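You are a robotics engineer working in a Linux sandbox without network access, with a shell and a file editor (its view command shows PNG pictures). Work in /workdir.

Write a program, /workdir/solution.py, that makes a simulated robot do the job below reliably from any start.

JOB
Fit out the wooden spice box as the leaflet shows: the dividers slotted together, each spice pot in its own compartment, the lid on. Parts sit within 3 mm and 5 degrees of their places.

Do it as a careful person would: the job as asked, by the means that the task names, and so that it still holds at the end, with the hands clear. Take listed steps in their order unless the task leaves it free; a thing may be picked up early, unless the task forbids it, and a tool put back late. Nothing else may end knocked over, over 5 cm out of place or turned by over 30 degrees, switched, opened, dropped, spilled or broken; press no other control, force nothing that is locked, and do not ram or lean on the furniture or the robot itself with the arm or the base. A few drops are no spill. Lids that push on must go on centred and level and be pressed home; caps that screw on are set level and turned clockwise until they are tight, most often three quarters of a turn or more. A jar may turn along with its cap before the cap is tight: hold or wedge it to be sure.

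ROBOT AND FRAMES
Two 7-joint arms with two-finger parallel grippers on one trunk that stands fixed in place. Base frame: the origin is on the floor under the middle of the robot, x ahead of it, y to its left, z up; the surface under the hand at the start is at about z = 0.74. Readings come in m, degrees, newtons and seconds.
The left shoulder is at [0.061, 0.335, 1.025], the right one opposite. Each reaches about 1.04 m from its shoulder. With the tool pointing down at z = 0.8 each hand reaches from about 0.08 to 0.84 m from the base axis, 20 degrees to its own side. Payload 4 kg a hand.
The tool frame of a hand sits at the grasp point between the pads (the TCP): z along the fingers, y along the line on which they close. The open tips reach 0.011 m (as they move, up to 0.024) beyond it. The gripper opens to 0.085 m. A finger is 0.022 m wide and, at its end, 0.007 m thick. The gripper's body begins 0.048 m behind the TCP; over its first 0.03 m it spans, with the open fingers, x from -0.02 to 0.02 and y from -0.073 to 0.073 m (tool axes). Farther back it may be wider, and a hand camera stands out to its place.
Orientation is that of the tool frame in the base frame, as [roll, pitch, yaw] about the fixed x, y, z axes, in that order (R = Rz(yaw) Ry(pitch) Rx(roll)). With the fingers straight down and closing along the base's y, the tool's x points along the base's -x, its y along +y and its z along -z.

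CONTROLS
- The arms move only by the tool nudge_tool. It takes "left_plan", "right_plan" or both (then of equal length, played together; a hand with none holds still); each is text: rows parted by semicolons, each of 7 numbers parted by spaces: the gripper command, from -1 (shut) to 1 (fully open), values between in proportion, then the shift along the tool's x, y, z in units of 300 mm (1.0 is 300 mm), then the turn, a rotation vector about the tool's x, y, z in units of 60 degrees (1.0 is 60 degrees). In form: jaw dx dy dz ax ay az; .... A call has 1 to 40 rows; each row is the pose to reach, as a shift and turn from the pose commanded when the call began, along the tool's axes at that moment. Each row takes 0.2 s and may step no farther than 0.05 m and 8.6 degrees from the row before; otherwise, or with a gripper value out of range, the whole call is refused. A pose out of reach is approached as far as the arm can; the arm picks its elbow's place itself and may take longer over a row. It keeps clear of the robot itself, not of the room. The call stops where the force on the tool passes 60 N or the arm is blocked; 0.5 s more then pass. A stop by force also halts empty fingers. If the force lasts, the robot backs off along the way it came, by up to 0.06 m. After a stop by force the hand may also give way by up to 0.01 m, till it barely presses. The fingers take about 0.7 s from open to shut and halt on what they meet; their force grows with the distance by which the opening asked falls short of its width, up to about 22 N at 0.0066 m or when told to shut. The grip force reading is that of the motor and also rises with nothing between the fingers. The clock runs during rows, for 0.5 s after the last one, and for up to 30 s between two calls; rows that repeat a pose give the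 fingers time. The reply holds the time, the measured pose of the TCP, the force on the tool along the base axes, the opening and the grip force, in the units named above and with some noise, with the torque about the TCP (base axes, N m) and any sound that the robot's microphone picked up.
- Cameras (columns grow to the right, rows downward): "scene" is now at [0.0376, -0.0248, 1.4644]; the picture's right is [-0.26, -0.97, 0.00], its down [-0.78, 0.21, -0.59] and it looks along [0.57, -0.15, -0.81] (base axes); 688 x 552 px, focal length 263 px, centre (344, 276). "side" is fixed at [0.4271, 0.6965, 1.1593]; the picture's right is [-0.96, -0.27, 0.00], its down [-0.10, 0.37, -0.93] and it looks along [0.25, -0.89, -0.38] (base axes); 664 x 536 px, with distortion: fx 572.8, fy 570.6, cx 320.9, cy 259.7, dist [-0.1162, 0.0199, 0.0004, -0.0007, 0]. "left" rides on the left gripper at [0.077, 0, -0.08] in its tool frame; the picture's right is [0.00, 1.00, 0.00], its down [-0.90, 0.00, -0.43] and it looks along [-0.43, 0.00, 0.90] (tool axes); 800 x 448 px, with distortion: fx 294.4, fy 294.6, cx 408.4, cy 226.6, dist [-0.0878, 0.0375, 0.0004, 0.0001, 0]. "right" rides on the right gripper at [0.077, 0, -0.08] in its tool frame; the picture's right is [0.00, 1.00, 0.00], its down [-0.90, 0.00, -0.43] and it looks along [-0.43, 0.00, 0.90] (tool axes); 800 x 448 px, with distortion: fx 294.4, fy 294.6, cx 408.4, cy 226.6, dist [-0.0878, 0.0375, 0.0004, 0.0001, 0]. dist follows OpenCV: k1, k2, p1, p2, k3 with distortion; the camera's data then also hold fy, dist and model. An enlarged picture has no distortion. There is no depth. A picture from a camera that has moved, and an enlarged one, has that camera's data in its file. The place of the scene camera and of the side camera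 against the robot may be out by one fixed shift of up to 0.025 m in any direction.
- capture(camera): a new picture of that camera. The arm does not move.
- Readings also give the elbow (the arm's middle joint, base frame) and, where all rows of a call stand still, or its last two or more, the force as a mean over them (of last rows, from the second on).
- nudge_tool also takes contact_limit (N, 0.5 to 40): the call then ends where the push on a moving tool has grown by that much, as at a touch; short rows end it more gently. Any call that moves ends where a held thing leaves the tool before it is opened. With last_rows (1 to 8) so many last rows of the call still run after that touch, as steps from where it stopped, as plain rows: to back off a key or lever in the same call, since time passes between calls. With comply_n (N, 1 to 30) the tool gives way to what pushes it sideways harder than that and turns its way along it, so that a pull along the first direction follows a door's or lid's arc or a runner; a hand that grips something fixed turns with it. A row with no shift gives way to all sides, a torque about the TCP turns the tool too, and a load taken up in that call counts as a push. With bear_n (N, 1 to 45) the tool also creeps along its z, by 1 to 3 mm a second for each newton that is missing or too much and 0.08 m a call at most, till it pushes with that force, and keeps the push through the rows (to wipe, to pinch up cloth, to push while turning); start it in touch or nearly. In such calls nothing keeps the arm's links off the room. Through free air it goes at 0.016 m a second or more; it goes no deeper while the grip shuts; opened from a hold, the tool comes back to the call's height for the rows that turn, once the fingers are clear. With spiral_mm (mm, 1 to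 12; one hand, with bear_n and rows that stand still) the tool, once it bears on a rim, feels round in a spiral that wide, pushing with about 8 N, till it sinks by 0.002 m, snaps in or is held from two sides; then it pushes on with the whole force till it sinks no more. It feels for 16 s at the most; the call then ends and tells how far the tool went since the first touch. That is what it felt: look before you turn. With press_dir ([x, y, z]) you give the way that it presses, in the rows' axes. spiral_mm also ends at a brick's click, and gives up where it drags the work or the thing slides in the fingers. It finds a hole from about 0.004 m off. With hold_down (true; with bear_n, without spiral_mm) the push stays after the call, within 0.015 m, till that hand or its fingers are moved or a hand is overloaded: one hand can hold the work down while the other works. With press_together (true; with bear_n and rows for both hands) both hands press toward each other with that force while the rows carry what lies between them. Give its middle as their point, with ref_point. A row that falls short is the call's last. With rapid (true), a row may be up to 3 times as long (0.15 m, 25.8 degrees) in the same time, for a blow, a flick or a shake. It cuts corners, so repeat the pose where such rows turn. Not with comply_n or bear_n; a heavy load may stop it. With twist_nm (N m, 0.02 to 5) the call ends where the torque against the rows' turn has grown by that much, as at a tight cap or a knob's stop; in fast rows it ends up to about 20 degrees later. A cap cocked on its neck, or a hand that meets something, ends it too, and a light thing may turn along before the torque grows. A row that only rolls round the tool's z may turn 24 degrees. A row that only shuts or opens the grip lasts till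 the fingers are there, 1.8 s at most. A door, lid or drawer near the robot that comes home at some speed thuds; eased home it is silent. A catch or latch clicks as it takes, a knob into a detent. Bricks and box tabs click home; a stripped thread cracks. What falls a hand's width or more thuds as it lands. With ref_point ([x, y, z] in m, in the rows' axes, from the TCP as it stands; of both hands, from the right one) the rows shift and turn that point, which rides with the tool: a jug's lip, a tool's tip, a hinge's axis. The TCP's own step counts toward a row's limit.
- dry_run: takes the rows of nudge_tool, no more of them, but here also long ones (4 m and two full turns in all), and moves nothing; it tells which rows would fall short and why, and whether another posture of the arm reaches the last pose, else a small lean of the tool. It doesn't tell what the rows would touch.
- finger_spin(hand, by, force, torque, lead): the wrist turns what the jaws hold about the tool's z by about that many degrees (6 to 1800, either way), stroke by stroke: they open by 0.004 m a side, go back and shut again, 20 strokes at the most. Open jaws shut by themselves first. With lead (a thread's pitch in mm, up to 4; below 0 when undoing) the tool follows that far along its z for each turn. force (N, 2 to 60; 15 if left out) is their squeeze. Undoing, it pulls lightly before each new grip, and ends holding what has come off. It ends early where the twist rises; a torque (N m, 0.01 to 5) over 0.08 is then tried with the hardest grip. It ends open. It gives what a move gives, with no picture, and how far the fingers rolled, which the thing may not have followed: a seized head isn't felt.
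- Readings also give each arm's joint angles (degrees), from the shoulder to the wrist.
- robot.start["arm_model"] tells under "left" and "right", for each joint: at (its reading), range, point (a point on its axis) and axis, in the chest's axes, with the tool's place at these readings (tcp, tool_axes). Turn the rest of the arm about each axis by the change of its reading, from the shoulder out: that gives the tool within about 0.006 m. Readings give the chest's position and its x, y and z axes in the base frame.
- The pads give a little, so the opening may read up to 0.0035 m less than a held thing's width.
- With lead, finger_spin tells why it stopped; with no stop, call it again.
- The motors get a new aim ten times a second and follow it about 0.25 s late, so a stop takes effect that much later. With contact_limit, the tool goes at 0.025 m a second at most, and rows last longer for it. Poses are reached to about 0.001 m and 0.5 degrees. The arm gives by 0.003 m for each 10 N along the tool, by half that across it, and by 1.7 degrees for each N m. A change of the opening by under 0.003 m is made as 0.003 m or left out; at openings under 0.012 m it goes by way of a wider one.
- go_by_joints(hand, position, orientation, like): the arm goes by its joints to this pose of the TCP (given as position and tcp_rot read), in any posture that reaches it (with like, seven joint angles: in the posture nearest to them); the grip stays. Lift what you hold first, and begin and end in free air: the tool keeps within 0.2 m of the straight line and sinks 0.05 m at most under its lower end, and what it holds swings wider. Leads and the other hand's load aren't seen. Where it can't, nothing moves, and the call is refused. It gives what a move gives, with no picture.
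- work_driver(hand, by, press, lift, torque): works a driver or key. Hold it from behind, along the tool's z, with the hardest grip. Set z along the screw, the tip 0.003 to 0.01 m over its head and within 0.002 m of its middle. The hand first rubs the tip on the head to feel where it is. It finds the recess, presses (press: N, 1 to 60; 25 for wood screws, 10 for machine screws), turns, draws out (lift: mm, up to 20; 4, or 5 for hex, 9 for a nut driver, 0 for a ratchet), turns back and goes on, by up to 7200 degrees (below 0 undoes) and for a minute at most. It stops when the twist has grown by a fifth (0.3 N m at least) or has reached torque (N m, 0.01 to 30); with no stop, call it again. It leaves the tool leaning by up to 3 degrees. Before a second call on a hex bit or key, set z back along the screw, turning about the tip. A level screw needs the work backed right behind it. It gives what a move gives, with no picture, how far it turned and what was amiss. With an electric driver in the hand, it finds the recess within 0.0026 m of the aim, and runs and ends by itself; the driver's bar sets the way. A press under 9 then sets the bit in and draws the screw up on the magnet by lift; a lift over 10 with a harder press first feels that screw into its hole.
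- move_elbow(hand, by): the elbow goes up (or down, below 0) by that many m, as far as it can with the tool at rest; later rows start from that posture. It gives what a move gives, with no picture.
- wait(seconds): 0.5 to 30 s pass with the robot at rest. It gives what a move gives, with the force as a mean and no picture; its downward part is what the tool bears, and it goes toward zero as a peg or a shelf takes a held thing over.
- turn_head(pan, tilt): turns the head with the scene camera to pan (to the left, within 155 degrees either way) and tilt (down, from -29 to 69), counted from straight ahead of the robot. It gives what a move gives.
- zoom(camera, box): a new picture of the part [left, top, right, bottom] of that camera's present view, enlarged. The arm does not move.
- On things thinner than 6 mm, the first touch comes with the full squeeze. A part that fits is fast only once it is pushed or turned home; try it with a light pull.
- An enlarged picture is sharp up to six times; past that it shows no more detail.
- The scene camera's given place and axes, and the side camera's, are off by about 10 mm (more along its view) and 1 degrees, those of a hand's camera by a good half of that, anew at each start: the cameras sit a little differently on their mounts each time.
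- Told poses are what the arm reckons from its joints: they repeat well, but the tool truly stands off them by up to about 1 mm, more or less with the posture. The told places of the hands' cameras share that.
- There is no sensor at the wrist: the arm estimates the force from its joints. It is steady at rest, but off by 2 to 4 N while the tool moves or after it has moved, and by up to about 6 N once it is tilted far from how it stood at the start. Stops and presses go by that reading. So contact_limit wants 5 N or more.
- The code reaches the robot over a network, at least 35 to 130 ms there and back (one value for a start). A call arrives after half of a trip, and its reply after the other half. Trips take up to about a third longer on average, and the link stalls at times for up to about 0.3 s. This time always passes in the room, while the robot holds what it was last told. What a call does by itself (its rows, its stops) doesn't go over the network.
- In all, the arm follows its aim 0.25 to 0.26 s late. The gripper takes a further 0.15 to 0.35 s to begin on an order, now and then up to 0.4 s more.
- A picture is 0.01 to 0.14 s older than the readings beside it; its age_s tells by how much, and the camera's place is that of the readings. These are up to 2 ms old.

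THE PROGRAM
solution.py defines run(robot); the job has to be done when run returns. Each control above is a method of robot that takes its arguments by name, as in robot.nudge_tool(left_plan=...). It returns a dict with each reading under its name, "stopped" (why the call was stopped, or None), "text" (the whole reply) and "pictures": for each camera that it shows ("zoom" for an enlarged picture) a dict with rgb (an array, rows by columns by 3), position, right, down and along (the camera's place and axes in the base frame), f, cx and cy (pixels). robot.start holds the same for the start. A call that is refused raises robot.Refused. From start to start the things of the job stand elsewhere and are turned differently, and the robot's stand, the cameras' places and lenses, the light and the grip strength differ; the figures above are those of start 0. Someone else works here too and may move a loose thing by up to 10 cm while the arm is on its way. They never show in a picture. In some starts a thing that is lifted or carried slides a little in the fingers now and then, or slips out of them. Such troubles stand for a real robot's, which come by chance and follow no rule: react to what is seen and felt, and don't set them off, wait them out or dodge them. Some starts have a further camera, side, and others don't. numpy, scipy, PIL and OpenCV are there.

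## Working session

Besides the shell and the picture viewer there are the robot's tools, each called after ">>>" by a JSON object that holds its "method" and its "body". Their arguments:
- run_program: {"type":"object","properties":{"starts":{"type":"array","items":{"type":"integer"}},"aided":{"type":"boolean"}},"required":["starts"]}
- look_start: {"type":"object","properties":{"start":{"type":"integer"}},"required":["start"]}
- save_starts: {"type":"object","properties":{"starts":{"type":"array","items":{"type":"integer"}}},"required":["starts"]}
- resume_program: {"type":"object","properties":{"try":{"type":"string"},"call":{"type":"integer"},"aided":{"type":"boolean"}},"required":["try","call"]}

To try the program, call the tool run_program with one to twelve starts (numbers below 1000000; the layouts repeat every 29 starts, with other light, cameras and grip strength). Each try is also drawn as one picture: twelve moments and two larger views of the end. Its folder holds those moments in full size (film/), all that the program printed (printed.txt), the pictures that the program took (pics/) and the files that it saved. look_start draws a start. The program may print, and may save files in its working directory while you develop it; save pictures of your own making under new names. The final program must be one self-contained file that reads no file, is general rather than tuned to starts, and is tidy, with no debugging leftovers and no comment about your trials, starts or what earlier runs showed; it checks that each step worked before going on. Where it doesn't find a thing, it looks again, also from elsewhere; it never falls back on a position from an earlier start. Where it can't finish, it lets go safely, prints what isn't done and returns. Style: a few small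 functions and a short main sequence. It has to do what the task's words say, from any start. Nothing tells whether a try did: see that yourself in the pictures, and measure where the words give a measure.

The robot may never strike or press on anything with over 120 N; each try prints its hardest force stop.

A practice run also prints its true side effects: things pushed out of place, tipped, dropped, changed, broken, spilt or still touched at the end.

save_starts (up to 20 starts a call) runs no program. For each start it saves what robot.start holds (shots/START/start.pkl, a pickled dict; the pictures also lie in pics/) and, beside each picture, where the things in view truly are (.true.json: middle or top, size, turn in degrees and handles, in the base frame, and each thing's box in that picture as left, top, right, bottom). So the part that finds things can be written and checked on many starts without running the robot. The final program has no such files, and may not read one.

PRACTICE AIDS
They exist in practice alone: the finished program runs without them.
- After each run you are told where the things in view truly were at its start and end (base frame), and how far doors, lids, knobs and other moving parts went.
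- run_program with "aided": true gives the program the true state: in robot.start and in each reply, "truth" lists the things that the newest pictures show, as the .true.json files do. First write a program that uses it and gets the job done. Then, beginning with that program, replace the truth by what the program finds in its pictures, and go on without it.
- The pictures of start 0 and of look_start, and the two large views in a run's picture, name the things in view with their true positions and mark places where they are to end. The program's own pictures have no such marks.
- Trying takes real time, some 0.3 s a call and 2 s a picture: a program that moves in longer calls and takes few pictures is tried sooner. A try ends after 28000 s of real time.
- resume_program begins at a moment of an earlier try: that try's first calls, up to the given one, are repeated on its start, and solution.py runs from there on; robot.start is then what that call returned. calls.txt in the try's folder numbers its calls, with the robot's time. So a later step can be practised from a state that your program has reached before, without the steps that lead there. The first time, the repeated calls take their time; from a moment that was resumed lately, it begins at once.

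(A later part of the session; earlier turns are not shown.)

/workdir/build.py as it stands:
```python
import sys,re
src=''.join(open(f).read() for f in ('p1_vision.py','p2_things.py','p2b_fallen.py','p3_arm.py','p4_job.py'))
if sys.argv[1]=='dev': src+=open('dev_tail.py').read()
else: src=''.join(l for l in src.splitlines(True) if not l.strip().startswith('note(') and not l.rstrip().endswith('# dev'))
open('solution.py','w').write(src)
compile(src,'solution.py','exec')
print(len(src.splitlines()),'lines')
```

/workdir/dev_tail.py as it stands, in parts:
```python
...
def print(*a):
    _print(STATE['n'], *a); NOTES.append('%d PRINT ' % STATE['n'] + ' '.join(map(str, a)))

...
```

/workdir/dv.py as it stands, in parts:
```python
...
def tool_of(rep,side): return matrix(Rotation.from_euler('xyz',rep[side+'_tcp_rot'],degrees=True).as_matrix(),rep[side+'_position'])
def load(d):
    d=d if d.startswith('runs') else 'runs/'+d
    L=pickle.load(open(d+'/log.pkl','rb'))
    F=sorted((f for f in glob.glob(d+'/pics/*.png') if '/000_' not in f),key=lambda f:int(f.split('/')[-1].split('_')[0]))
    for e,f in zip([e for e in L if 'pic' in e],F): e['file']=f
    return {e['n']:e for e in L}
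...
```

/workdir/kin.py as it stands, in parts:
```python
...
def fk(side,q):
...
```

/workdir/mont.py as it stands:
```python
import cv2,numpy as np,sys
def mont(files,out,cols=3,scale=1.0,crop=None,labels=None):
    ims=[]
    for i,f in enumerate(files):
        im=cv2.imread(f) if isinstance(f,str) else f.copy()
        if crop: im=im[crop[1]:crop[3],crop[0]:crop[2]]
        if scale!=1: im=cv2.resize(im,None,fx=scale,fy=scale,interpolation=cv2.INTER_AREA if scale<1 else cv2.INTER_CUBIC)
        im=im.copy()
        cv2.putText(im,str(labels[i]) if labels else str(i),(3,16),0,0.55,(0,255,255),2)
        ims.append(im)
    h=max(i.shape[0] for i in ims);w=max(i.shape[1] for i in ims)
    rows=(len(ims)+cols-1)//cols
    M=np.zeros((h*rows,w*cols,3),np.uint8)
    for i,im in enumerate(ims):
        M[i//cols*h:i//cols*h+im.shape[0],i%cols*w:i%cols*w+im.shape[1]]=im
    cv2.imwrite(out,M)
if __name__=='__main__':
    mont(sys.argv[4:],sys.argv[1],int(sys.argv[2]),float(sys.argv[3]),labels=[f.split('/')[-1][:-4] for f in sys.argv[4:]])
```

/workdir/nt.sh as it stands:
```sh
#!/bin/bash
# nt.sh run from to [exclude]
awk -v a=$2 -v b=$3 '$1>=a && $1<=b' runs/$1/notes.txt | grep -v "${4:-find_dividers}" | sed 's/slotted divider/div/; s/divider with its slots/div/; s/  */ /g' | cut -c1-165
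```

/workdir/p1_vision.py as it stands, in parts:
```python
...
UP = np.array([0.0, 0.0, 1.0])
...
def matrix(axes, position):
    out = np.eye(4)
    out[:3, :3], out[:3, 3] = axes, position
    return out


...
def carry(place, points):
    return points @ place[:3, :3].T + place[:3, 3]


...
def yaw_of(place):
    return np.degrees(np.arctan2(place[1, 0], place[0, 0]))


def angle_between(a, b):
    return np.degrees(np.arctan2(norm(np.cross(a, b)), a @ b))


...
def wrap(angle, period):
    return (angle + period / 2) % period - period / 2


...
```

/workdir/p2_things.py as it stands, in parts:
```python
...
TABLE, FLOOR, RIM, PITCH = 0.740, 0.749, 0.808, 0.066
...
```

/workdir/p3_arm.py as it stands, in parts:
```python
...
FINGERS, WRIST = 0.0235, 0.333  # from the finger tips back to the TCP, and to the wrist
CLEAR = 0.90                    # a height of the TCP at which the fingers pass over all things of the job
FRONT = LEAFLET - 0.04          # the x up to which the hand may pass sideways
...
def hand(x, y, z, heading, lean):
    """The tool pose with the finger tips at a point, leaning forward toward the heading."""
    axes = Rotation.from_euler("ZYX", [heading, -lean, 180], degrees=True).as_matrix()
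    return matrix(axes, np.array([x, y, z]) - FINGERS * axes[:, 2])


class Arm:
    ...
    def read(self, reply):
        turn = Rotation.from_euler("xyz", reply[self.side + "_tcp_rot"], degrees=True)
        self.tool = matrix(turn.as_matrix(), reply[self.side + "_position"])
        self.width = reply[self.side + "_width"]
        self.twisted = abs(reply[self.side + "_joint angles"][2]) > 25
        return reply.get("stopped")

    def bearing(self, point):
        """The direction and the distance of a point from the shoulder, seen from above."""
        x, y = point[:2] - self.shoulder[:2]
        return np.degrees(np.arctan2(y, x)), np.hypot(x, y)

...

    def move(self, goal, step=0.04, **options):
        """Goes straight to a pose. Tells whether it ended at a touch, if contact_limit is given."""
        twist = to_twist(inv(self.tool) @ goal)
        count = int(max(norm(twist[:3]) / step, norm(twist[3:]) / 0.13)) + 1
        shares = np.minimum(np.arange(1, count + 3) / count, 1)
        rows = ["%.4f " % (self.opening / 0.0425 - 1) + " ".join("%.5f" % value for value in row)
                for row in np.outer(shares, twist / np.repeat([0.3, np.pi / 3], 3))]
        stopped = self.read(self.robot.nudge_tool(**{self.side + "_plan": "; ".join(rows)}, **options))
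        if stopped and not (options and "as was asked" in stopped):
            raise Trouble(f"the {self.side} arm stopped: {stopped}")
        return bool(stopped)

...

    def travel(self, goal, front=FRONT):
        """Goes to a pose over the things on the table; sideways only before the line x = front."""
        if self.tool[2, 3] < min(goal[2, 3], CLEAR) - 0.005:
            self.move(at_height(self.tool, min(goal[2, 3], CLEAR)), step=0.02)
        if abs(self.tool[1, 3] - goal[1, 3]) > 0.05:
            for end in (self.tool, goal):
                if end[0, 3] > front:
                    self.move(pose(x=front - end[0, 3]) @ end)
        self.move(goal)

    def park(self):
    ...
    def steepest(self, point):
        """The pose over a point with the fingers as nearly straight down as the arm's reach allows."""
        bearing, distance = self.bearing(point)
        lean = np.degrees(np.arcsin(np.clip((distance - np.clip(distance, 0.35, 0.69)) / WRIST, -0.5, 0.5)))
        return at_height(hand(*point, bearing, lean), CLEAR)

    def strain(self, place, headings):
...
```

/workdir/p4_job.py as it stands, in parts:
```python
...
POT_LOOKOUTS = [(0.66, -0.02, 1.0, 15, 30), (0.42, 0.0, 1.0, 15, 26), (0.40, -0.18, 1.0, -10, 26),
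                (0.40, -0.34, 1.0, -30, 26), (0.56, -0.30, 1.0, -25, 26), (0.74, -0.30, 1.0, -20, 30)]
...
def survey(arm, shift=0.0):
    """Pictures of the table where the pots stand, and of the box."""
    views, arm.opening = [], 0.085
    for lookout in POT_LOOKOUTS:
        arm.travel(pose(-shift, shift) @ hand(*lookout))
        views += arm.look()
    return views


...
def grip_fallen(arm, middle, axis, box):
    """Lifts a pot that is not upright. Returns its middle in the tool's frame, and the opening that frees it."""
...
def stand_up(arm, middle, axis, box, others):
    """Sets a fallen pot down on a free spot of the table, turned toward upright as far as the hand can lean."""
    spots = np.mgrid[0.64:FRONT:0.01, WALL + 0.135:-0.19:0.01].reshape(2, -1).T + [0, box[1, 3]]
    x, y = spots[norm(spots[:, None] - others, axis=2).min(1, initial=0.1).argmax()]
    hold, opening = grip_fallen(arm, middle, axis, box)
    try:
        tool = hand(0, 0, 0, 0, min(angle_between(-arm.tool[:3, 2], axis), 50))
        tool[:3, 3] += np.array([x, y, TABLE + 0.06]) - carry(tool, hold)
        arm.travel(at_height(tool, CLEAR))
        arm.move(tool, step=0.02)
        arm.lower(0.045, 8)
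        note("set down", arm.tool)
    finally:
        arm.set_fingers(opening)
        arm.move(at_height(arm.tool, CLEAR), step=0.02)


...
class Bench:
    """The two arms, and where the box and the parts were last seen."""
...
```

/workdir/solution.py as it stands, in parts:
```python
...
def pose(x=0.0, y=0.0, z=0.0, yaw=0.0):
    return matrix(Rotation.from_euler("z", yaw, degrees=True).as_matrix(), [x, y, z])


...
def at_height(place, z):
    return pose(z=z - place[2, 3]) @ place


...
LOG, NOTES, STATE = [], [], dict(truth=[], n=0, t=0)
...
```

```bash
cd /workdir && cat > t_ik.py <<'EOF'
exec(open('dv.py').read())
import kin
UPPER_ARM, FOREARM = 0.421, 0.314
def posture(side, goal):
    shoulder=np.array([0.061, 0.335 if side == "left" else -0.335, 1.025])
    x, y, z = carry(goal, UP * (FINGERS - WRIST)) - shoulder
    span = min(norm([x, y, z]), UPPER_ARM + FOREARM - 0.001)
    bend = np.arccos((span ** 2 - UPPER_ARM ** 2 - FOREARM ** 2) / (2 * UPPER_ARM * FOREARM))
    tilt = np.arctan2(np.hypot(x, y), z) - np.arcsin(FOREARM * np.sin(bend) / span)
    forearm = Rotation.from_euler("ZY", [np.arctan2(y, x), tilt + bend]).as_matrix()
    roll, pitch, turn = Rotation.from_matrix(forearm.T @ goal[:3, :3]).as_euler("ZYZ", degrees=True)
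    if abs(roll) > 90:
        roll, pitch, turn = roll + 180, -pitch, turn + 180
    return wrap(np.r_[np.degrees([np.arctan2(y, x), tilt, 0, bend]), roll, pitch, turn],360)
for side in('right','left'):
  for q in ([20,30,0,90,0,50,0],[20,30,0,90,15,50,-40],[-20,40,0,120,-15,-30,100],[3,-10,0,116,10,51,-26]):
    p,T,_,_=kin.fk(side,q)
    print(side,q,posture(side,matrix(T,p)).round(1))
EOF
python3 t_ik.py
```

```text
right [20, 30, 0, 90, 0, 50, 0] [  20.8   30.2    0.    89.8   -0.2   50.  -179.1]
right [20, 30, 0, 90, 15, 50, -40] [  20.8   30.2    0.    89.9  -15.1   50.1 -139.2]
right [-20, 40, 0, 120, -15, -30, 100] [-19.1  40.    0.  120.5  16.1 -30.5  79.7]
right [3, -10, 0, 116, 10, 51, -26] [   4.6  -10.     0.   116.1  -10.8   51.1 -152. ]
left [20, 30, 0, 90, 0, 50, 0] [-20.7  30.2   0.   89.8   0.2  50.  179.2]
left [20, 30, 0, 90, 15, 50, -40] [-20.7  30.2   0.   89.9  15.2  50.1 139.2]
left [-20, 40, 0, 120, -15, -30, 100] [ 19.1  40.    0.  120.5 -16.1 -30.5 -79.7]
left [3, -10, 0, 116, 10, 51, -26] [ -4.6 -10.    0.  116.1  10.8  51.1 152.1]
```

```bash
cd /workdir && cp p3_arm.py p3_b.py && cp p4_job.py p4_b.py && python3 - <<'EOF'
s=open('p3_arm.py').read()
a=s.index('    def bearing(self, point):'); b=s.index('    def move(self, goal')
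s=s[:a]+'''    def posture(self, goal):
        """The joint angles that reach a pose with the elbow at its highest."""
        x, y, z = carry(goal, UP * (FINGERS - WRIST)) - self.shoulder
        span = min(norm([x, y, z]), UPPER_ARM + FOREARM - 0.001)
        bend = np.arccos((span ** 2 - UPPER_ARM ** 2 - FOREARM ** 2) / (2 * UPPER_ARM * FOREARM))
        bearing, tilt = np.arctan2(y, x), np.arccos(z / norm([x, y, z])) - np.arcsin(FOREARM * np.sin(bend) / span)
        forearm = Rotation.from_euler("ZY", [bearing, tilt + bend])
        roll, pitch, turn = (forearm.inv() * Rotation.from_matrix(goal[:3, :3])).as_euler("ZYZ")
        if abs(roll) > np.pi / 2:
            roll, pitch, turn = roll + np.pi, -pitch, turn + np.pi
        sense = -np.sign(self.shoulder[1])
        return wrap(np.degrees([sense * bearing, tilt, 0, bend, -sense * roll, pitch, 180 - sense * turn]), 360)

    def swing(self, goal):
        """Goes to a pose by the joints, so that the elbow stays up."""
        angles = Rotation.from_matrix(goal[:3, :3]).as_euler("xyz", degrees=True)
        try:
            self.read(self.robot.go_by_joints(hand=self.side, position=goal[:3, 3].tolist(),
                                              orientation=angles.tolist(), like=self.posture(goal).tolist()))
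        except self.robot.Refused:
            self.move(goal)

'''.replace("180 - sense * turn","np.pi - sense * turn")+s[b:]
s=s.replace('''CLEAR = 0.90 ''','''UPPER_ARM, FOREARM = 0.421, 0.314
CLEAR = 0.90 ''')
s=s.replace('''        bearing, distance = self.bearing(point)
        lean = np.degrees(np.arcsin(np.clip((distance - np.clip(distance, 0.35, 0.69)) / WRIST, -0.5, 0.5)))
        return at_height(hand(*point, bearing, lean), CLEAR)
''','''        out = point[:2] - self.shoulder[:2]
        lean = np.degrees(np.arcsin(np.clip((norm(out) - np.clip(norm(out), 0.35, 0.69)) / WRIST, -0.5, 0.5)))
        return at_height(hand(*point, np.degrees(np.arctan2(out[1], out[0])), lean), CLEAR)
''')
open('p3_arm.py','w').write(s)
EOF
cat > x_post.py <<'EOF'


def _main(robot):
    bench = Bench(robot); arm = bench.right
    def say(tag):
        r = LOG[-1]['rep']
        print(tag, np.round(r['right_position'], 3), np.round(r['right_joint angles']).astype(int), np.round(r['right_elbow'], 3), 'want', arm.posture(arm.tool).round(), 't', r['time'], r.get('stopped'), r['text'][:0])
    arm.read(robot.move_elbow(hand='right', by=0.2)); say('elbow'); print(LOG[-1]['rep']['text'][:400])
    arm.read(robot.move_elbow(hand='right', by=0.2)); say('elbow')
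    steep = arm.steepest(np.array([0.66, 0.0, 0.8]))
    for tag, g in [('same', arm.tool), ('steep', steep), ('yaw90', steep @ pose(yaw=90)), ('steep', steep), ('yaw-160', steep @ pose(yaw=-160)), ('steep', steep),
                   ('lean50', hand(0.66, -0.3, 0.9, 0, 50)), ('steep', arm.steepest(np.array([0.66, -0.3, 0.8]))), ('lean50', hand(0.69, -0.18, 0.9, 0, 50)), ('home', arm.home)] + [('look', hand(*l)) for l in POT_LOOKOUTS]:
        arm.swing(g); say(tag)
EOF
python3 build.py dev && cat x_post.py >> solution.py; grep -n "^33[6-9]\|^34[0-5]" runs/023_start14/calls.txt | cut -c1-100
```

```text
1042 lines
336:336 478.2 s nudge_tool
337:337 480.2 s nudge_tool
338:338 483.0 s nudge_tool
339:339 483.1 s capture
340:340 485.5 s nudge_tool
341:341 485.6 s capture
342:342 487.7 s nudge_tool
343:343 487.8 s capture
344:344 489.9 s nudge_tool
345:345 492.5 s nudge_tool
```

>>> {"method": "resume_program", "body": {"try": "023_start14", "call": 344, "aided": true}}

```text
start 14: the program ran to its end; ended at 562 s after 18 calls; force stops 0; side effects: none; picture: runs/024_start14/film.png
truly, at the start (base frame, m): spice box middle [0.662, 0.044, 0.774], turned -90.0 degrees; slotted divider middle [0.46, 0.267, 0.77], turned -57.0 degrees; slotted divider middle [0.489, 0.286, 0.77], turned -57.0 degrees; slotted divider middle [0.517, 0.304, 0.77], turned -57.0 degrees; slotted divider middle [0.545, 0.323, 0.77], turned -57.0 degrees; turmeric pot middle [0.775, -0.405, 0.765], turned 149.0 degrees; chilli pot middle [0.707, -0.257, 0.765], turned -95.0 degrees; coriander pot middle [0.4, 0.011, 0.765], turned 7.0 degrees; cardamom pot middle [0.592, -0.277, 0.765], turned -32.0 degrees; salt pot middle [0.63, -0.376, 0.765], turned -170.0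 degrees; mustard pot middle [0.426, -0.166, 0.765], turned 30.0 degrees; cumin pot middle [0.439, -0.26, 0.765], turned -101.0 degrees; rock salt pot middle [0.752, -0.137, 0.765], turned -177.0 degrees; mace pot middle [0.541, -0.369, 0.765], turned -127.0 degrees; glazed lid middle [0.807, 0.339, 0.758], turned -88.0 degrees; divider rest middle [0.503, 0.295, 0.752], turned -57.0 degrees
truly, at the end (base frame, m): spice box middle [0.662, 0.044, 0.774], turned -90.0 degrees; slotted divider middle [0.662, 0.012, 0.768], turned 0.0 degrees; slotted divider middle [0.694, 0.044, 0.768], turned -90.0 degrees; slotted divider middle [0.661, 0.078, 0.768], turned 0.0 degrees; slotted divider middle [0.629, 0.044, 0.768], turned -89.0 degrees; turmeric pot middle [0.727, 0.11, 0.774], turned 175.0 degrees; chilli pot middle [0.728, 0.045, 0.774], turned -80.0 degrees; coriander pot middle [0.729, -0.021, 0.774], turned -8.0 degrees; cardamom pot middle [0.66, 0.111, 0.774], turned -14.0 degrees; salt pot middle [0.642, -0.326, 0.765], turned 128.0 degrees; mustard pot middle [0.426, -0.166, 0.765], turned 30.0 degrees; cumin pot middle [0.439, -0.26, 0.765], turned -101.0 degrees; rock salt pot middle [0.752, -0.137, 0.765], turned -177.0 degrees; mace pot middle [0.541, -0.369, 0.765], turned -127.0 degrees; glazed lid middle [0.807, 0.339, 0.758], turned -88.0 degrees; divider rest middle [0.501, 0.294, 0.752], turned -56.0 degrees
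4.7, 8.6]
left_elbow: [0.0171, 0.3239, 1.4429]
right_position: [0.3907, -0.2626, 1.0214]
right_tcp_rot: [178.9, -26.6, -19.9]
right_wrist_force: [-0.5, 
2 elbow [ 0.391 -0.263  1.022] [ 84 -11  46 125  38  55 -78] [ 0.059 -0.404  1.439] want [ 32.  -6.   0. 123.  28.  50. -68.] t 492.1 None 
3 same [ 0.39  -0.262  1.021] [ 36  -6   5 124  29  50 -68] [ 0.028 -0.36   1.443] want [ 32.  -5.   0. 123.  28.  50. -68.] t 495.1 None 
4 steep [ 0.66  -0.001  0.9  ] [28 62 -2 31  1 87  0] [ 0.388 -0.16   1.225] want [29. 62.  0. 31. -0. 87.  0.] t 500.0 None 
5 yaw90 [ 0.66  -0.001  0.9  ] [ 29  62   2  32  -2  87 -89] [ 0.385 -0.154  1.226] want [ 29.  62.   0.  31.   0.  87. -90.] t 505.2 None 
6 steep [0.66 0.   0.9 ] [28 62 -1 31  1 87  0] [ 0.388 -0.158  1.223] want [29. 62.  0. 30.  0. 88. -0.] t 510.5 None 
7 yaw-160 [ 0.66 -0.    0.9 ] [ 28  62  -2  31   1  87 160] [ 0.389 -0.159  1.225] want [ 29.  62.   0.  30.  -0.  88. 160.] t 519.3 None 
8 steep [ 0.66 -0.    0.9 ] [29 62  2 31 -2 88  1] [ 0.387 -0.155  1.224] want [29. 62.  0. 30. -0. 88.  0.] t 528.2 None 
9 lean50 [ 0.642 -0.3    0.915] [  4  29   0 124 -10 -23   6] [ 0.262 -0.32   1.394] want [  6.  29.   0. 124. -12. -23.   7.] t 534.5 None 
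10 steep [ 0.66 -0.3   0.9 ] [ 3 46  1 63 -1 70  1] [ 0.365 -0.32   1.315] want [ 3. 46.  0. 63. -0. 70.  0.] t 539.9 None 
11 lean50 [ 0.672 -0.18   0.915] [ 22  33   1 113 -48 -21  32] [ 0.276 -0.248  1.377] want [ 22.  33.   0. 113. -50. -22.  34.] t 545.3 None 
12 home [ 0.41  -0.299  1.072] [ 15 -10   2 116  13  51 -30] [-0.011 -0.355  1.439] want [ 15. -10.   0. 116.  13.  52. -31.] t 549.7 None 
13 look [ 0.649 -0.023  1.02 ] [ 31  31   0  77  12  44 -23] [ 0.248 -0.223  1.386] want [ 32.  31.   0.  77.  12.  44. -24.] t 552.5 None 
14 look [ 0.409 -0.003  1.021] [ 54  11   1 105  22  45 -52] [ 0.112 -0.267  1.438] want [ 54.  12.   0. 105.  23.  45. -53.] t 554.6 None 
15 look [ 0.389 -0.178  1.021] [ 48  -2   6 120  28  49 -68] [ 0.053 -0.346  1.445] want [ 43.  -2.   0. 120.  27.  49. -69.] t 556.2 None 
16 look [ 0.391 -0.335  1.021] [ 16  -8   1 125  25  47 -60] [ 0.005 -0.352  1.441] want [ 17.  -8.   0. 125.  26.  48. -62.] t 558.4 None 
17 look [ 0.552 -0.296  1.021] [ 15  13   2 102  22  46 -52] [ 0.155 -0.31   1.434] want [ 15.  13.   0. 102.  23.  46. -54.] t 560.2 None 
18 look [ 0.729 -0.296  1.02 ] [ 10  33   0  73  19  48 -38] [ 0.287 -0.297  1.377] want [ 10.  33.   0.  73.  19.  49. -40.] t 562.3 None 
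calls 18 robot s 562.3 real s 51
```

```bash
cd /workdir && cat > t_path.py <<'EOF'
exec(open('dv.py').read())
import kin
class R: start={s+k:v for s in('left','right') for k,v in (('_tcp_rot',[0,0,0]),('_position',[0,0,0]),('_width',0),('_joint angles',[0]*7))}
arm=Arm(R,'right',None)
exec(open('p4_job.py').read().split('def candidates')[0])
def path(q0,goal):
    q1=arm.posture(goal); P=np.array([kin.fk('right',q0+(q1-q0)*t)[0] for t in np.linspace(0,1,21)])
    line=np.linspace(P[0],P[-1],21)
    return min(P[0,2],P[-1,2])-P[:,2].min(), P[:,0].max()-max(P[0,0],P[-1,0]), min(P[0,1],P[-1,1])-P[:,1].min(), P[:,2].min(),P[:,0].max()
A=[];B=[]
for d in sorted(glob.glob('runs/018_*')+glob.glob('runs/022_*')+glob.glob('runs/023_*')):
    L=[e for e in pickle.load(open(d+'/log.pkl','rb')) if e['call'] in('nudge_tool','go_by_joints')]
    for e0,e1 in zip(L,L[1:]):
        r0,r1=e0['rep'],e1['rep']
        if r1.get('stopped') or r0.get('stopped'): continue
        if 'survey' in e1['tag'] and r1['right_position'][2]>1.0: A.append(path(np.array(r0['right_joint angles']),tool_of(r1,'right')))
        if 'stand_up/travel' in e1['tag']: B.append(path(np.array(r0['right_joint angles']),tool_of(r1,'right')))
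for X in (A,B):
    X=np.array(X);print(len(X));print(np.percentile(X,[0,50,95,100],axis=0).round(3))
EOF
python3 t_path.py
```

```text
1883
[[0.    0.    0.    0.893 0.358]
 [0.    0.    0.    1.02  0.607]
 [0.002 0.009 0.    1.021 0.728]
 [0.024 0.065 0.081 1.022 0.76 ]]
41
[[0.003 0.    0.    0.84  0.626]
 [0.039 0.029 0.    0.859 0.721]
 [0.057 0.081 0.005 0.895 0.772]
 [0.059 0.087 0.017 0.897 0.812]]
```

```bash
cd /workdir && python3 - <<'EOF'
s=open('p3_arm.py').read()
s=s.replace('''    def travel(self, goal, front=FRONT):
''','''    def travel(self, goal, front=FRONT, by_joints=False):
''').replace('''                    self.move(pose(x=front - end[0, 3]) @ end)
        self.move(goal)
''','''                    self.move(pose(x=front - end[0, 3]) @ end)
        (self.swing if by_joints else self.move)(goal)
''')
open('p3_arm.py','w').write(s)
s=open('p4_job.py').read()
s=s.replace("arm.travel(pose(-shift, shift) @ hand(*lookout))","arm.travel(pose(-shift, shift) @ hand(*lookout), by_joints=True)")
old=s[s.index("    x, y = spots[norm("):s.index("        arm.move(tool, step=0.02)")]
new='''    spot = np.r_[spots[norm(spots[:, None] - others, axis=2).min(1, initial=0.1).argmax()], TABLE + 0.06]
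    hold, opening = grip_fallen(arm, middle, axis, box)
    try:
        lean = min(angle_between(-arm.tool[:3, 2], axis), 50)
        arm.travel(arm.steepest(spot))
        tool = hand(0, 0, 0, yaw_of(arm.tool), lean)
        tool[:3, 3] += spot - carry(tool, hold)
        arm.move(at_height(tool, CLEAR))
'''
s=s.replace(old,new)
open('p4_job.py','w').write(s)
EOF
sed -n '/^def stand_up/,/^# ---/p' p4_job.py; ./nt.sh 023_start4 218 262 2>/dev/null | cut -c1-220 | head -30;  ./nt.sh 023_start21 412 730 2>/dev/null | grep -v "pot \(tur\|chi\|cor\|car\|sal\|cum\|roc\|mac\)" | cut -c1-220 | head -40
```

```text
def stand_up(arm, middle, axis, box, others):
    """Sets a fallen pot down on a free spot of the table, turned toward upright as far as the hand can lean."""
    spots = np.mgrid[0.64:FRONT:0.01, WALL + 0.135:-0.19:0.01].reshape(2, -1).T + [0, box[1, 3]]
    spot = np.r_[spots[norm(spots[:, None] - others, axis=2).min(1, initial=0.1).argmax()], TABLE + 0.06]
    hold, opening = grip_fallen(arm, middle, axis, box)
    try:
        lean = min(angle_between(-arm.tool[:3, 2], axis), 50)
        arm.travel(arm.steepest(spot))
        tool = hand(0, 0, 0, yaw_of(arm.tool), lean)
        tool[:3, 3] += spot - carry(tool, hold)
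        arm.move(at_height(tool, CLEAR))
        arm.move(tool, step=0.02)
        arm.lower(0.045, 8)
        note("set down", arm.tool)
    finally:
        arm.set_fingers(opening)
        arm.move(at_height(arm.tool, CLEAR), step=0.02)


# ---------------------------------------------------------------- the job
219 t277 m inspect RINGS NONE [ 0.6085 -0.1532 0.7767] y0.0 0.16 0.19 ~mustard pot d[-39.5 39.8] y-119.0 t0 z0.791
219 PRINT turmeric: it is not where it should be
231 t290 pot cumin [ 0.7396 -0.2764 0.7767] y0.0 0.07 ~cumin pot d[ 0.6 -1.4] y164.0 t0 z0.791
231 t290 pot chilli [ 0.7496 -0.1744 0.7767] y0.0 0.06 ~chilli pot d[ 1.6 -1.4] y132.0 t0 z0.791
231 t290 pot coriander [ 0.7484 -0.088 0.7767] y0.0 0.05 ~coriander pot d[1.4 1. ] y173.0 t0 z0.791
231 t290 pot mustard [ 0.649 -0.1927 0.7767] y0.0 0.07 ~mustard pot d[1. 0.3] y-119.0 t0 z0.791
231 t290 pot mace [ 0.4301 -0.4153 0.7767] y0.0 0.18 ~mace pot d[ 0.1 -0.3] y-136.0 t0 z0.791
231 t290 pot rock salt [ 0.6281 -0.4383 0.7767] y0.0 0.14 ~rock salt pot d[0.1 0.7] y-88.0 t0 z0.791
231 t290 pot salt [ 0.4549 -0.2869 0.7767] y0.0 0.10 ~salt pot d[ 0.9 -0.9] y173.0 t0 z0.791
231 t290 pot cardamom [ 0.7584 -0.391 0.7767] y0.0 0.10 ~cardamom pot d[1.4 0. ] y96.0 t0 z0.791
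239 t308 fallen turmeric [ 0.5938 -0.0707 0.7754] y0.0 0.27 89.21 [ 0.602 -0.069 0.777 -0.966 -0.254 -0.05 ] 0.25 ~turmeric pot d[0.8 0.3] y104.0 t90 z0.812
245 t326 grip fallen [ 0.6 -0.0695 0.8283] y103.7 0.04 0.00 [-0.0006 -0.0004 0.0165] ~turmeric pot d[7. 1.5] y104.0 t90 z0.812
255 t350 grip fallen [ 0.5702 -0.0762 0.8255] y-166.1 0.01 0.00 [-0.0004 0.0003 0.0333] ~turmeric pot d[-22.8 -5.2] y104.0 t90 z0.812
259 PRINT turmeric: the fingers can't get at it
413 t578 m inspect RINGS NONE [ 0.6701 -0.2995 0.7767] y0.0 0.02 0.16 ~rock salt pot d[-110.9 3.5] y-121.0 t0 z0.791
413 PRINT mustard: it is not where it should be
425 PRINT mustard: it is not to be seen
445 t624 fallen mustard [ 0.6952 -0.0982 0.7731] y0.0 0.27 50.04 [ 0.694 -0.108 0.775 -0.002 1. 0.009] 0.32 ~mustard pot d[3.2 0.8] y-1.0 t90 z0.811
452 t640 grip fallen [ 0.7186 -0.0945 0.8122] y7.5 0.01 0.00 [0.0028 0.0011 0.0073] ~mustard pot d[26.6 4.5] y-1.0 t90 z0.811
463 t657 grip fallen [ 0.6907 -0.0981 0.8249] y7.2 0.05 0.00 [0.0008 0.0008 0.0408] ~mustard pot d[-1.3 0.9] y-1.0 t90 z0.811
473 t678 grip fallen [ 0.691 -0.0973 0.8227] y97.6 0.04 0.02 [0.0011 0.0016 0.0176] ~mustard pot d[-1. 1.7] y-1.0 t90 z0.811
477 PRINT mustard: the fingers can't get at it
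489 PRINT mustard: it is not to be seen
511 t738 fallen mustard [ 0.6957 -0.0973 0.7756] y0.0 0.27 49.19 [ 0.695 -0.108 0.776 -0.055 0.998 -0.011] 0.32 ~mustard pot d[2.7 1.7] y3.0 t90 z0.811
518 t755 grip fallen [ 0.7187 -0.0916 0.8112] y10.1 0.01 0.00 [0.0027 0.0021 0.0036] ~mustard pot d[25.7 7.4] y3.0 t90 z0.811
530 t774 grip fallen [ 0.6907 -0.097 0.8248] y10.0 0.05 0.00 [0.0002 0.0012 0.0383] ~mustard pot d[-2.3 2. ] y3.0 t90 z0.811
544 t800 grip fallen [ 0.6905 -0.0948 0.8249] y99.7 0.04 0.00 [-0. 0.0034 0.0174] ~mustard pot d[-2.5 4.2] y3.0 t90 z0.811
548 PRINT mustard: the fingers can't get at it
560 PRINT mustard: it is not to be seen
582 t862 fallen mustard [ 0.6864 -0.0976 0.7741] y0.0 0.27 50.10 [ 0.693 -0.11 0.776 -0.035 0.998 -0.054] 0.28 ~mustard pot d[-4.6 1.4] y4.0 t90 z0.811
588 t882 grip fallen [ 0.6659 -0.0953 0.817 ] y178.0 0.01 0.00 [0.0003 0.0016 0.0111] ~mustard pot d[-25.1 3.7] y4.0 t90 z0.811
598 STOP stopped in row 2 (right hand): the held thing left the tool; the commanded pose is now the measured one
598 PRINT mustard: the right arm stopped: stopped in row 2 (right hand): the held thing left the tool; the commanded pose is now the measured one
613 PRINT mustard: it is not to be seen
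633 t973 fallen mustard [ 0.6942 -0.1045 0.7753] y0.0 0.37 91.88 [ 0.701 -0.09 0.772 -0.273 -0.855 0.441] 0.23 ~mustard pot d[ 0.2 -2.5] y-1.0 t90 z0.811
645 t993 grip fallen [ 0.6943 -0.1115 0.8295] y-1.5 0.04 0.00 [0.0002 0. 0.0175] ~mustard pot d[ 0.3 -9.5] y-1.0 t90 z0.811
661 t1020 grip fallen [ 0.6949 -0.0805 0.8054] y88.3 0.01 0.00 [0. 0.0004 0.0144] ~div d[ 4.9 -15.5] y0.0 t180 z0.787
665 PRINT mustard: the fingers can't get at it
677 PRINT mustard: it is not to be seen
699 t1079 fallen mustard [ 0.697 -0.1003 0.7729] y0.0 0.27 47.89 [ 0.695 -0.111 0.776 0.02 1. -0.012] 0.33 ~mustard pot d[3. 0.7] y-2.0 t90 z0.811
707 t1096 grip fallen [ 0.7191 -0.0976 0.8117] y5.5 0.01 0.00 [0.0019 0.0009 0.0064] ~mustard pot d[25.1 3.4] y-2.0 t90 z0.811
717 t1112 grip fallen [ 0.6917 -0.1005 0.8248] y5.7 0.05 0.00 [-0.0001 0.0003 0.0411] ~mustard pot d[-2.3 0.5] y-2.0 t90 z0.811
728 STOP stopped in row 3 (right hand): the held thing left the tool; the commanded pose is now the measured one
728 PRINT mustard: the right arm stopped: stopped in row 3 (right hand): the held thing left the tool; the commanded pose is now the measured one
```

```bash
cd /workdir && cat > t_real.py <<'EOF'
import pickle,glob,numpy as np,os
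np.set_printoptions(suppress=True,linewidth=220)
n=0;carries=0
for d in sorted(glob.glob('runs/01[1-8]_*')+glob.glob('runs/022_*')+glob.glob('runs/023_*')):
    if not os.path.exists(d+'/log.pkl'): continue
    L=pickle.load(open(d+'/log.pkl','rb')); n+=1
    for i,e in enumerate(L):
        r=e['rep']
        carries+= e['call']=='nudge_tool' and 'pick/set_fingers' in e['tag']
        if r.get('stopped') and 'left the tool' in r['stopped'] and 'stand_up' not in e['tag']:
            side='right' if 'right hand' in r['stopped'] else 'left'
            prev=L[i-1]['rep']
            tr=[f for f in L[i:i+16] if f.get('truth')]
            tilt=sorted({(t['name'],t['tilt']) for f in tr for t in f['truth'] if 'pot' in t['name'] and t['tilt']>5})
            print(d[5:],e['n'],'/'.join(e['tag'].split('/')[-4:-1]),r['stopped'][8:17],len(e['kw'].get(side+'_plan','').split(';')),np.round(prev.get(side+'_position',[0]),3),np.round(r[side+'_position'],3),prev.get(side+'_width'),tilt[:2])
print(n,carries)
EOF
python3 t_real.py
```

```text
011_start5 304 transfer/put/travel in row 7  7 [0] [ 0.789 -0.057  0.888] None []
011_start5 336 transfer/put/travel in row 7  7 [0] [ 0.789 -0.068  0.888] None []
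012_start0 230 transfer/put/travel in row 7  7 [ 0.664 -0.489  0.804] [ 0.665 -0.488  0.887] 0.0131 []
012_start0 310 transfer/put/travel in row 6  13 [ 0.454 -0.432  0.887] [ 0.602 -0.288  0.886] 0.0137 []
012_start16 177 transfer/put/travel in row 9  13 [ 0.76  -0.389  0.887] [ 0.676 -0.071  0.886] 0.0131 [('turmeric pot', 144)]
014_start0 327 transfer/put/travel in row 5  7 [ 0.79  -0.306  0.805] [ 0.79  -0.306  0.883] 0.0137 []
014_start0 550 transfer/put/travel in row 6  7 [ 0.576 -0.475  0.804] [ 0.577 -0.476  0.887] 0.0131 []
014_start0 568 transfer/put/travel in row 4  7 [ 0.57  -0.472  0.804] [ 0.571 -0.472  0.862] 0.0131 []
014_start16 326 transfer/put/travel in row 7  7 [ 0.467 -0.463  0.804] [ 0.467 -0.463  0.887] 0.0131 []
014_start20 232 transfer/put/travel in row 7  7 [ 0.398 -0.257  0.804] [ 0.398 -0.257  0.887] 0.0132 []
014_start20 393 transfer/put/travel in row 4  8 [0.359 0.034 0.887] [ 0.46  -0.046  0.886] 0.0132 []
014_start3 441 transfer/put/travel in row 5  7 [0] [0.885 0.315 0.861] None []
017_start19 364 _main in row 3  7 [ 0.366 -0.207  0.812] [ 0.366 -0.208  0.849] 0.0125 []
017_start9 276 _main in row 4  7 [ 0.36  -0.251  0.804] [ 0.361 -0.251  0.86 ] 0.0132 [('chilli pot', 35)]
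017_start9 351 _main in row 4  7 [0.403 0.071 0.804] [0.403 0.071 0.864] 0.0132 [('chilli pot', 35)]
017_start9 363 _main in row 6  7 [ 0.712 -0.155  0.804] [ 0.712 -0.155  0.887] 0.0132 [('chilli pot', 35)]
018_start0 484 put/travel/move in row 4  7 [ 0.614 -0.378  0.804] [ 0.614 -0.378  0.862] 0.0131 []
018_start3 325 put/travel/move in row 4  7 [ 0.552 -0.361  0.803] [ 0.552 -0.361  0.866] 0.0132 []
018_start3 497 put/travel/move in row 4  7 [ 0.448 -0.039  0.805] [ 0.447 -0.039  0.863] 0.0132 []
018_start9 283 put/travel/move in row 4  7 [ 0.651 -0.422  0.804] [ 0.651 -0.422  0.867] 0.0132 []
018_start9 350 put/travel/move in row 7  7 [ 0.637 -0.339  0.804] [ 0.638 -0.339  0.888] 0.0132 []
018_start9 362 put/travel/move in row 5  13 [ 0.65  -0.338  0.888] [ 0.627 -0.154  0.888] 0.0132 []
018_start9 407 put/travel/move in row 4  7 [ 0.511 -0.424  0.804] [ 0.51  -0.424  0.868] 0.0132 []
018_start9 612 put/travel/move in row 5  7 [ 0.367 -0.143  0.804] [ 0.367 -0.143  0.876] 0.0132 []
022_start14 692 put/travel/move in row 5  7 [ 0.637 -0.322  0.804] [ 0.636 -0.321  0.88 ] 0.0133 []
022_start16 381 put/travel/move in row 5  7 [ 0.611 -0.378  0.804] [ 0.611 -0.378  0.879] 0.0131 []
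022_start16 462 put/travel/move in row 4  7 [ 0.529 -0.266  0.805] [ 0.529 -0.265  0.86 ] 0.0131 []
022_start22 330 park/travel/move in row 3  6 [0.677 0.078 0.825] [0.677 0.078 0.863] 0.0 [('cardamom pot', 90)]
023_start24 326 put/travel/move in row 6  9 [ 0.443 -0.208  0.888] [ 0.598 -0.119  0.886] 0.0132 [('coriander pot', 90)]
023_start24 597 put/travel/move in row 4  10 [ 0.352 -0.226  0.888] [ 0.419 -0.12   0.887] 0.0132 []
72 1070
```

```bash
cd /workdir && python3 build.py dev && cat x_inject.py >> solution.py
```

```text
1044 lines
```

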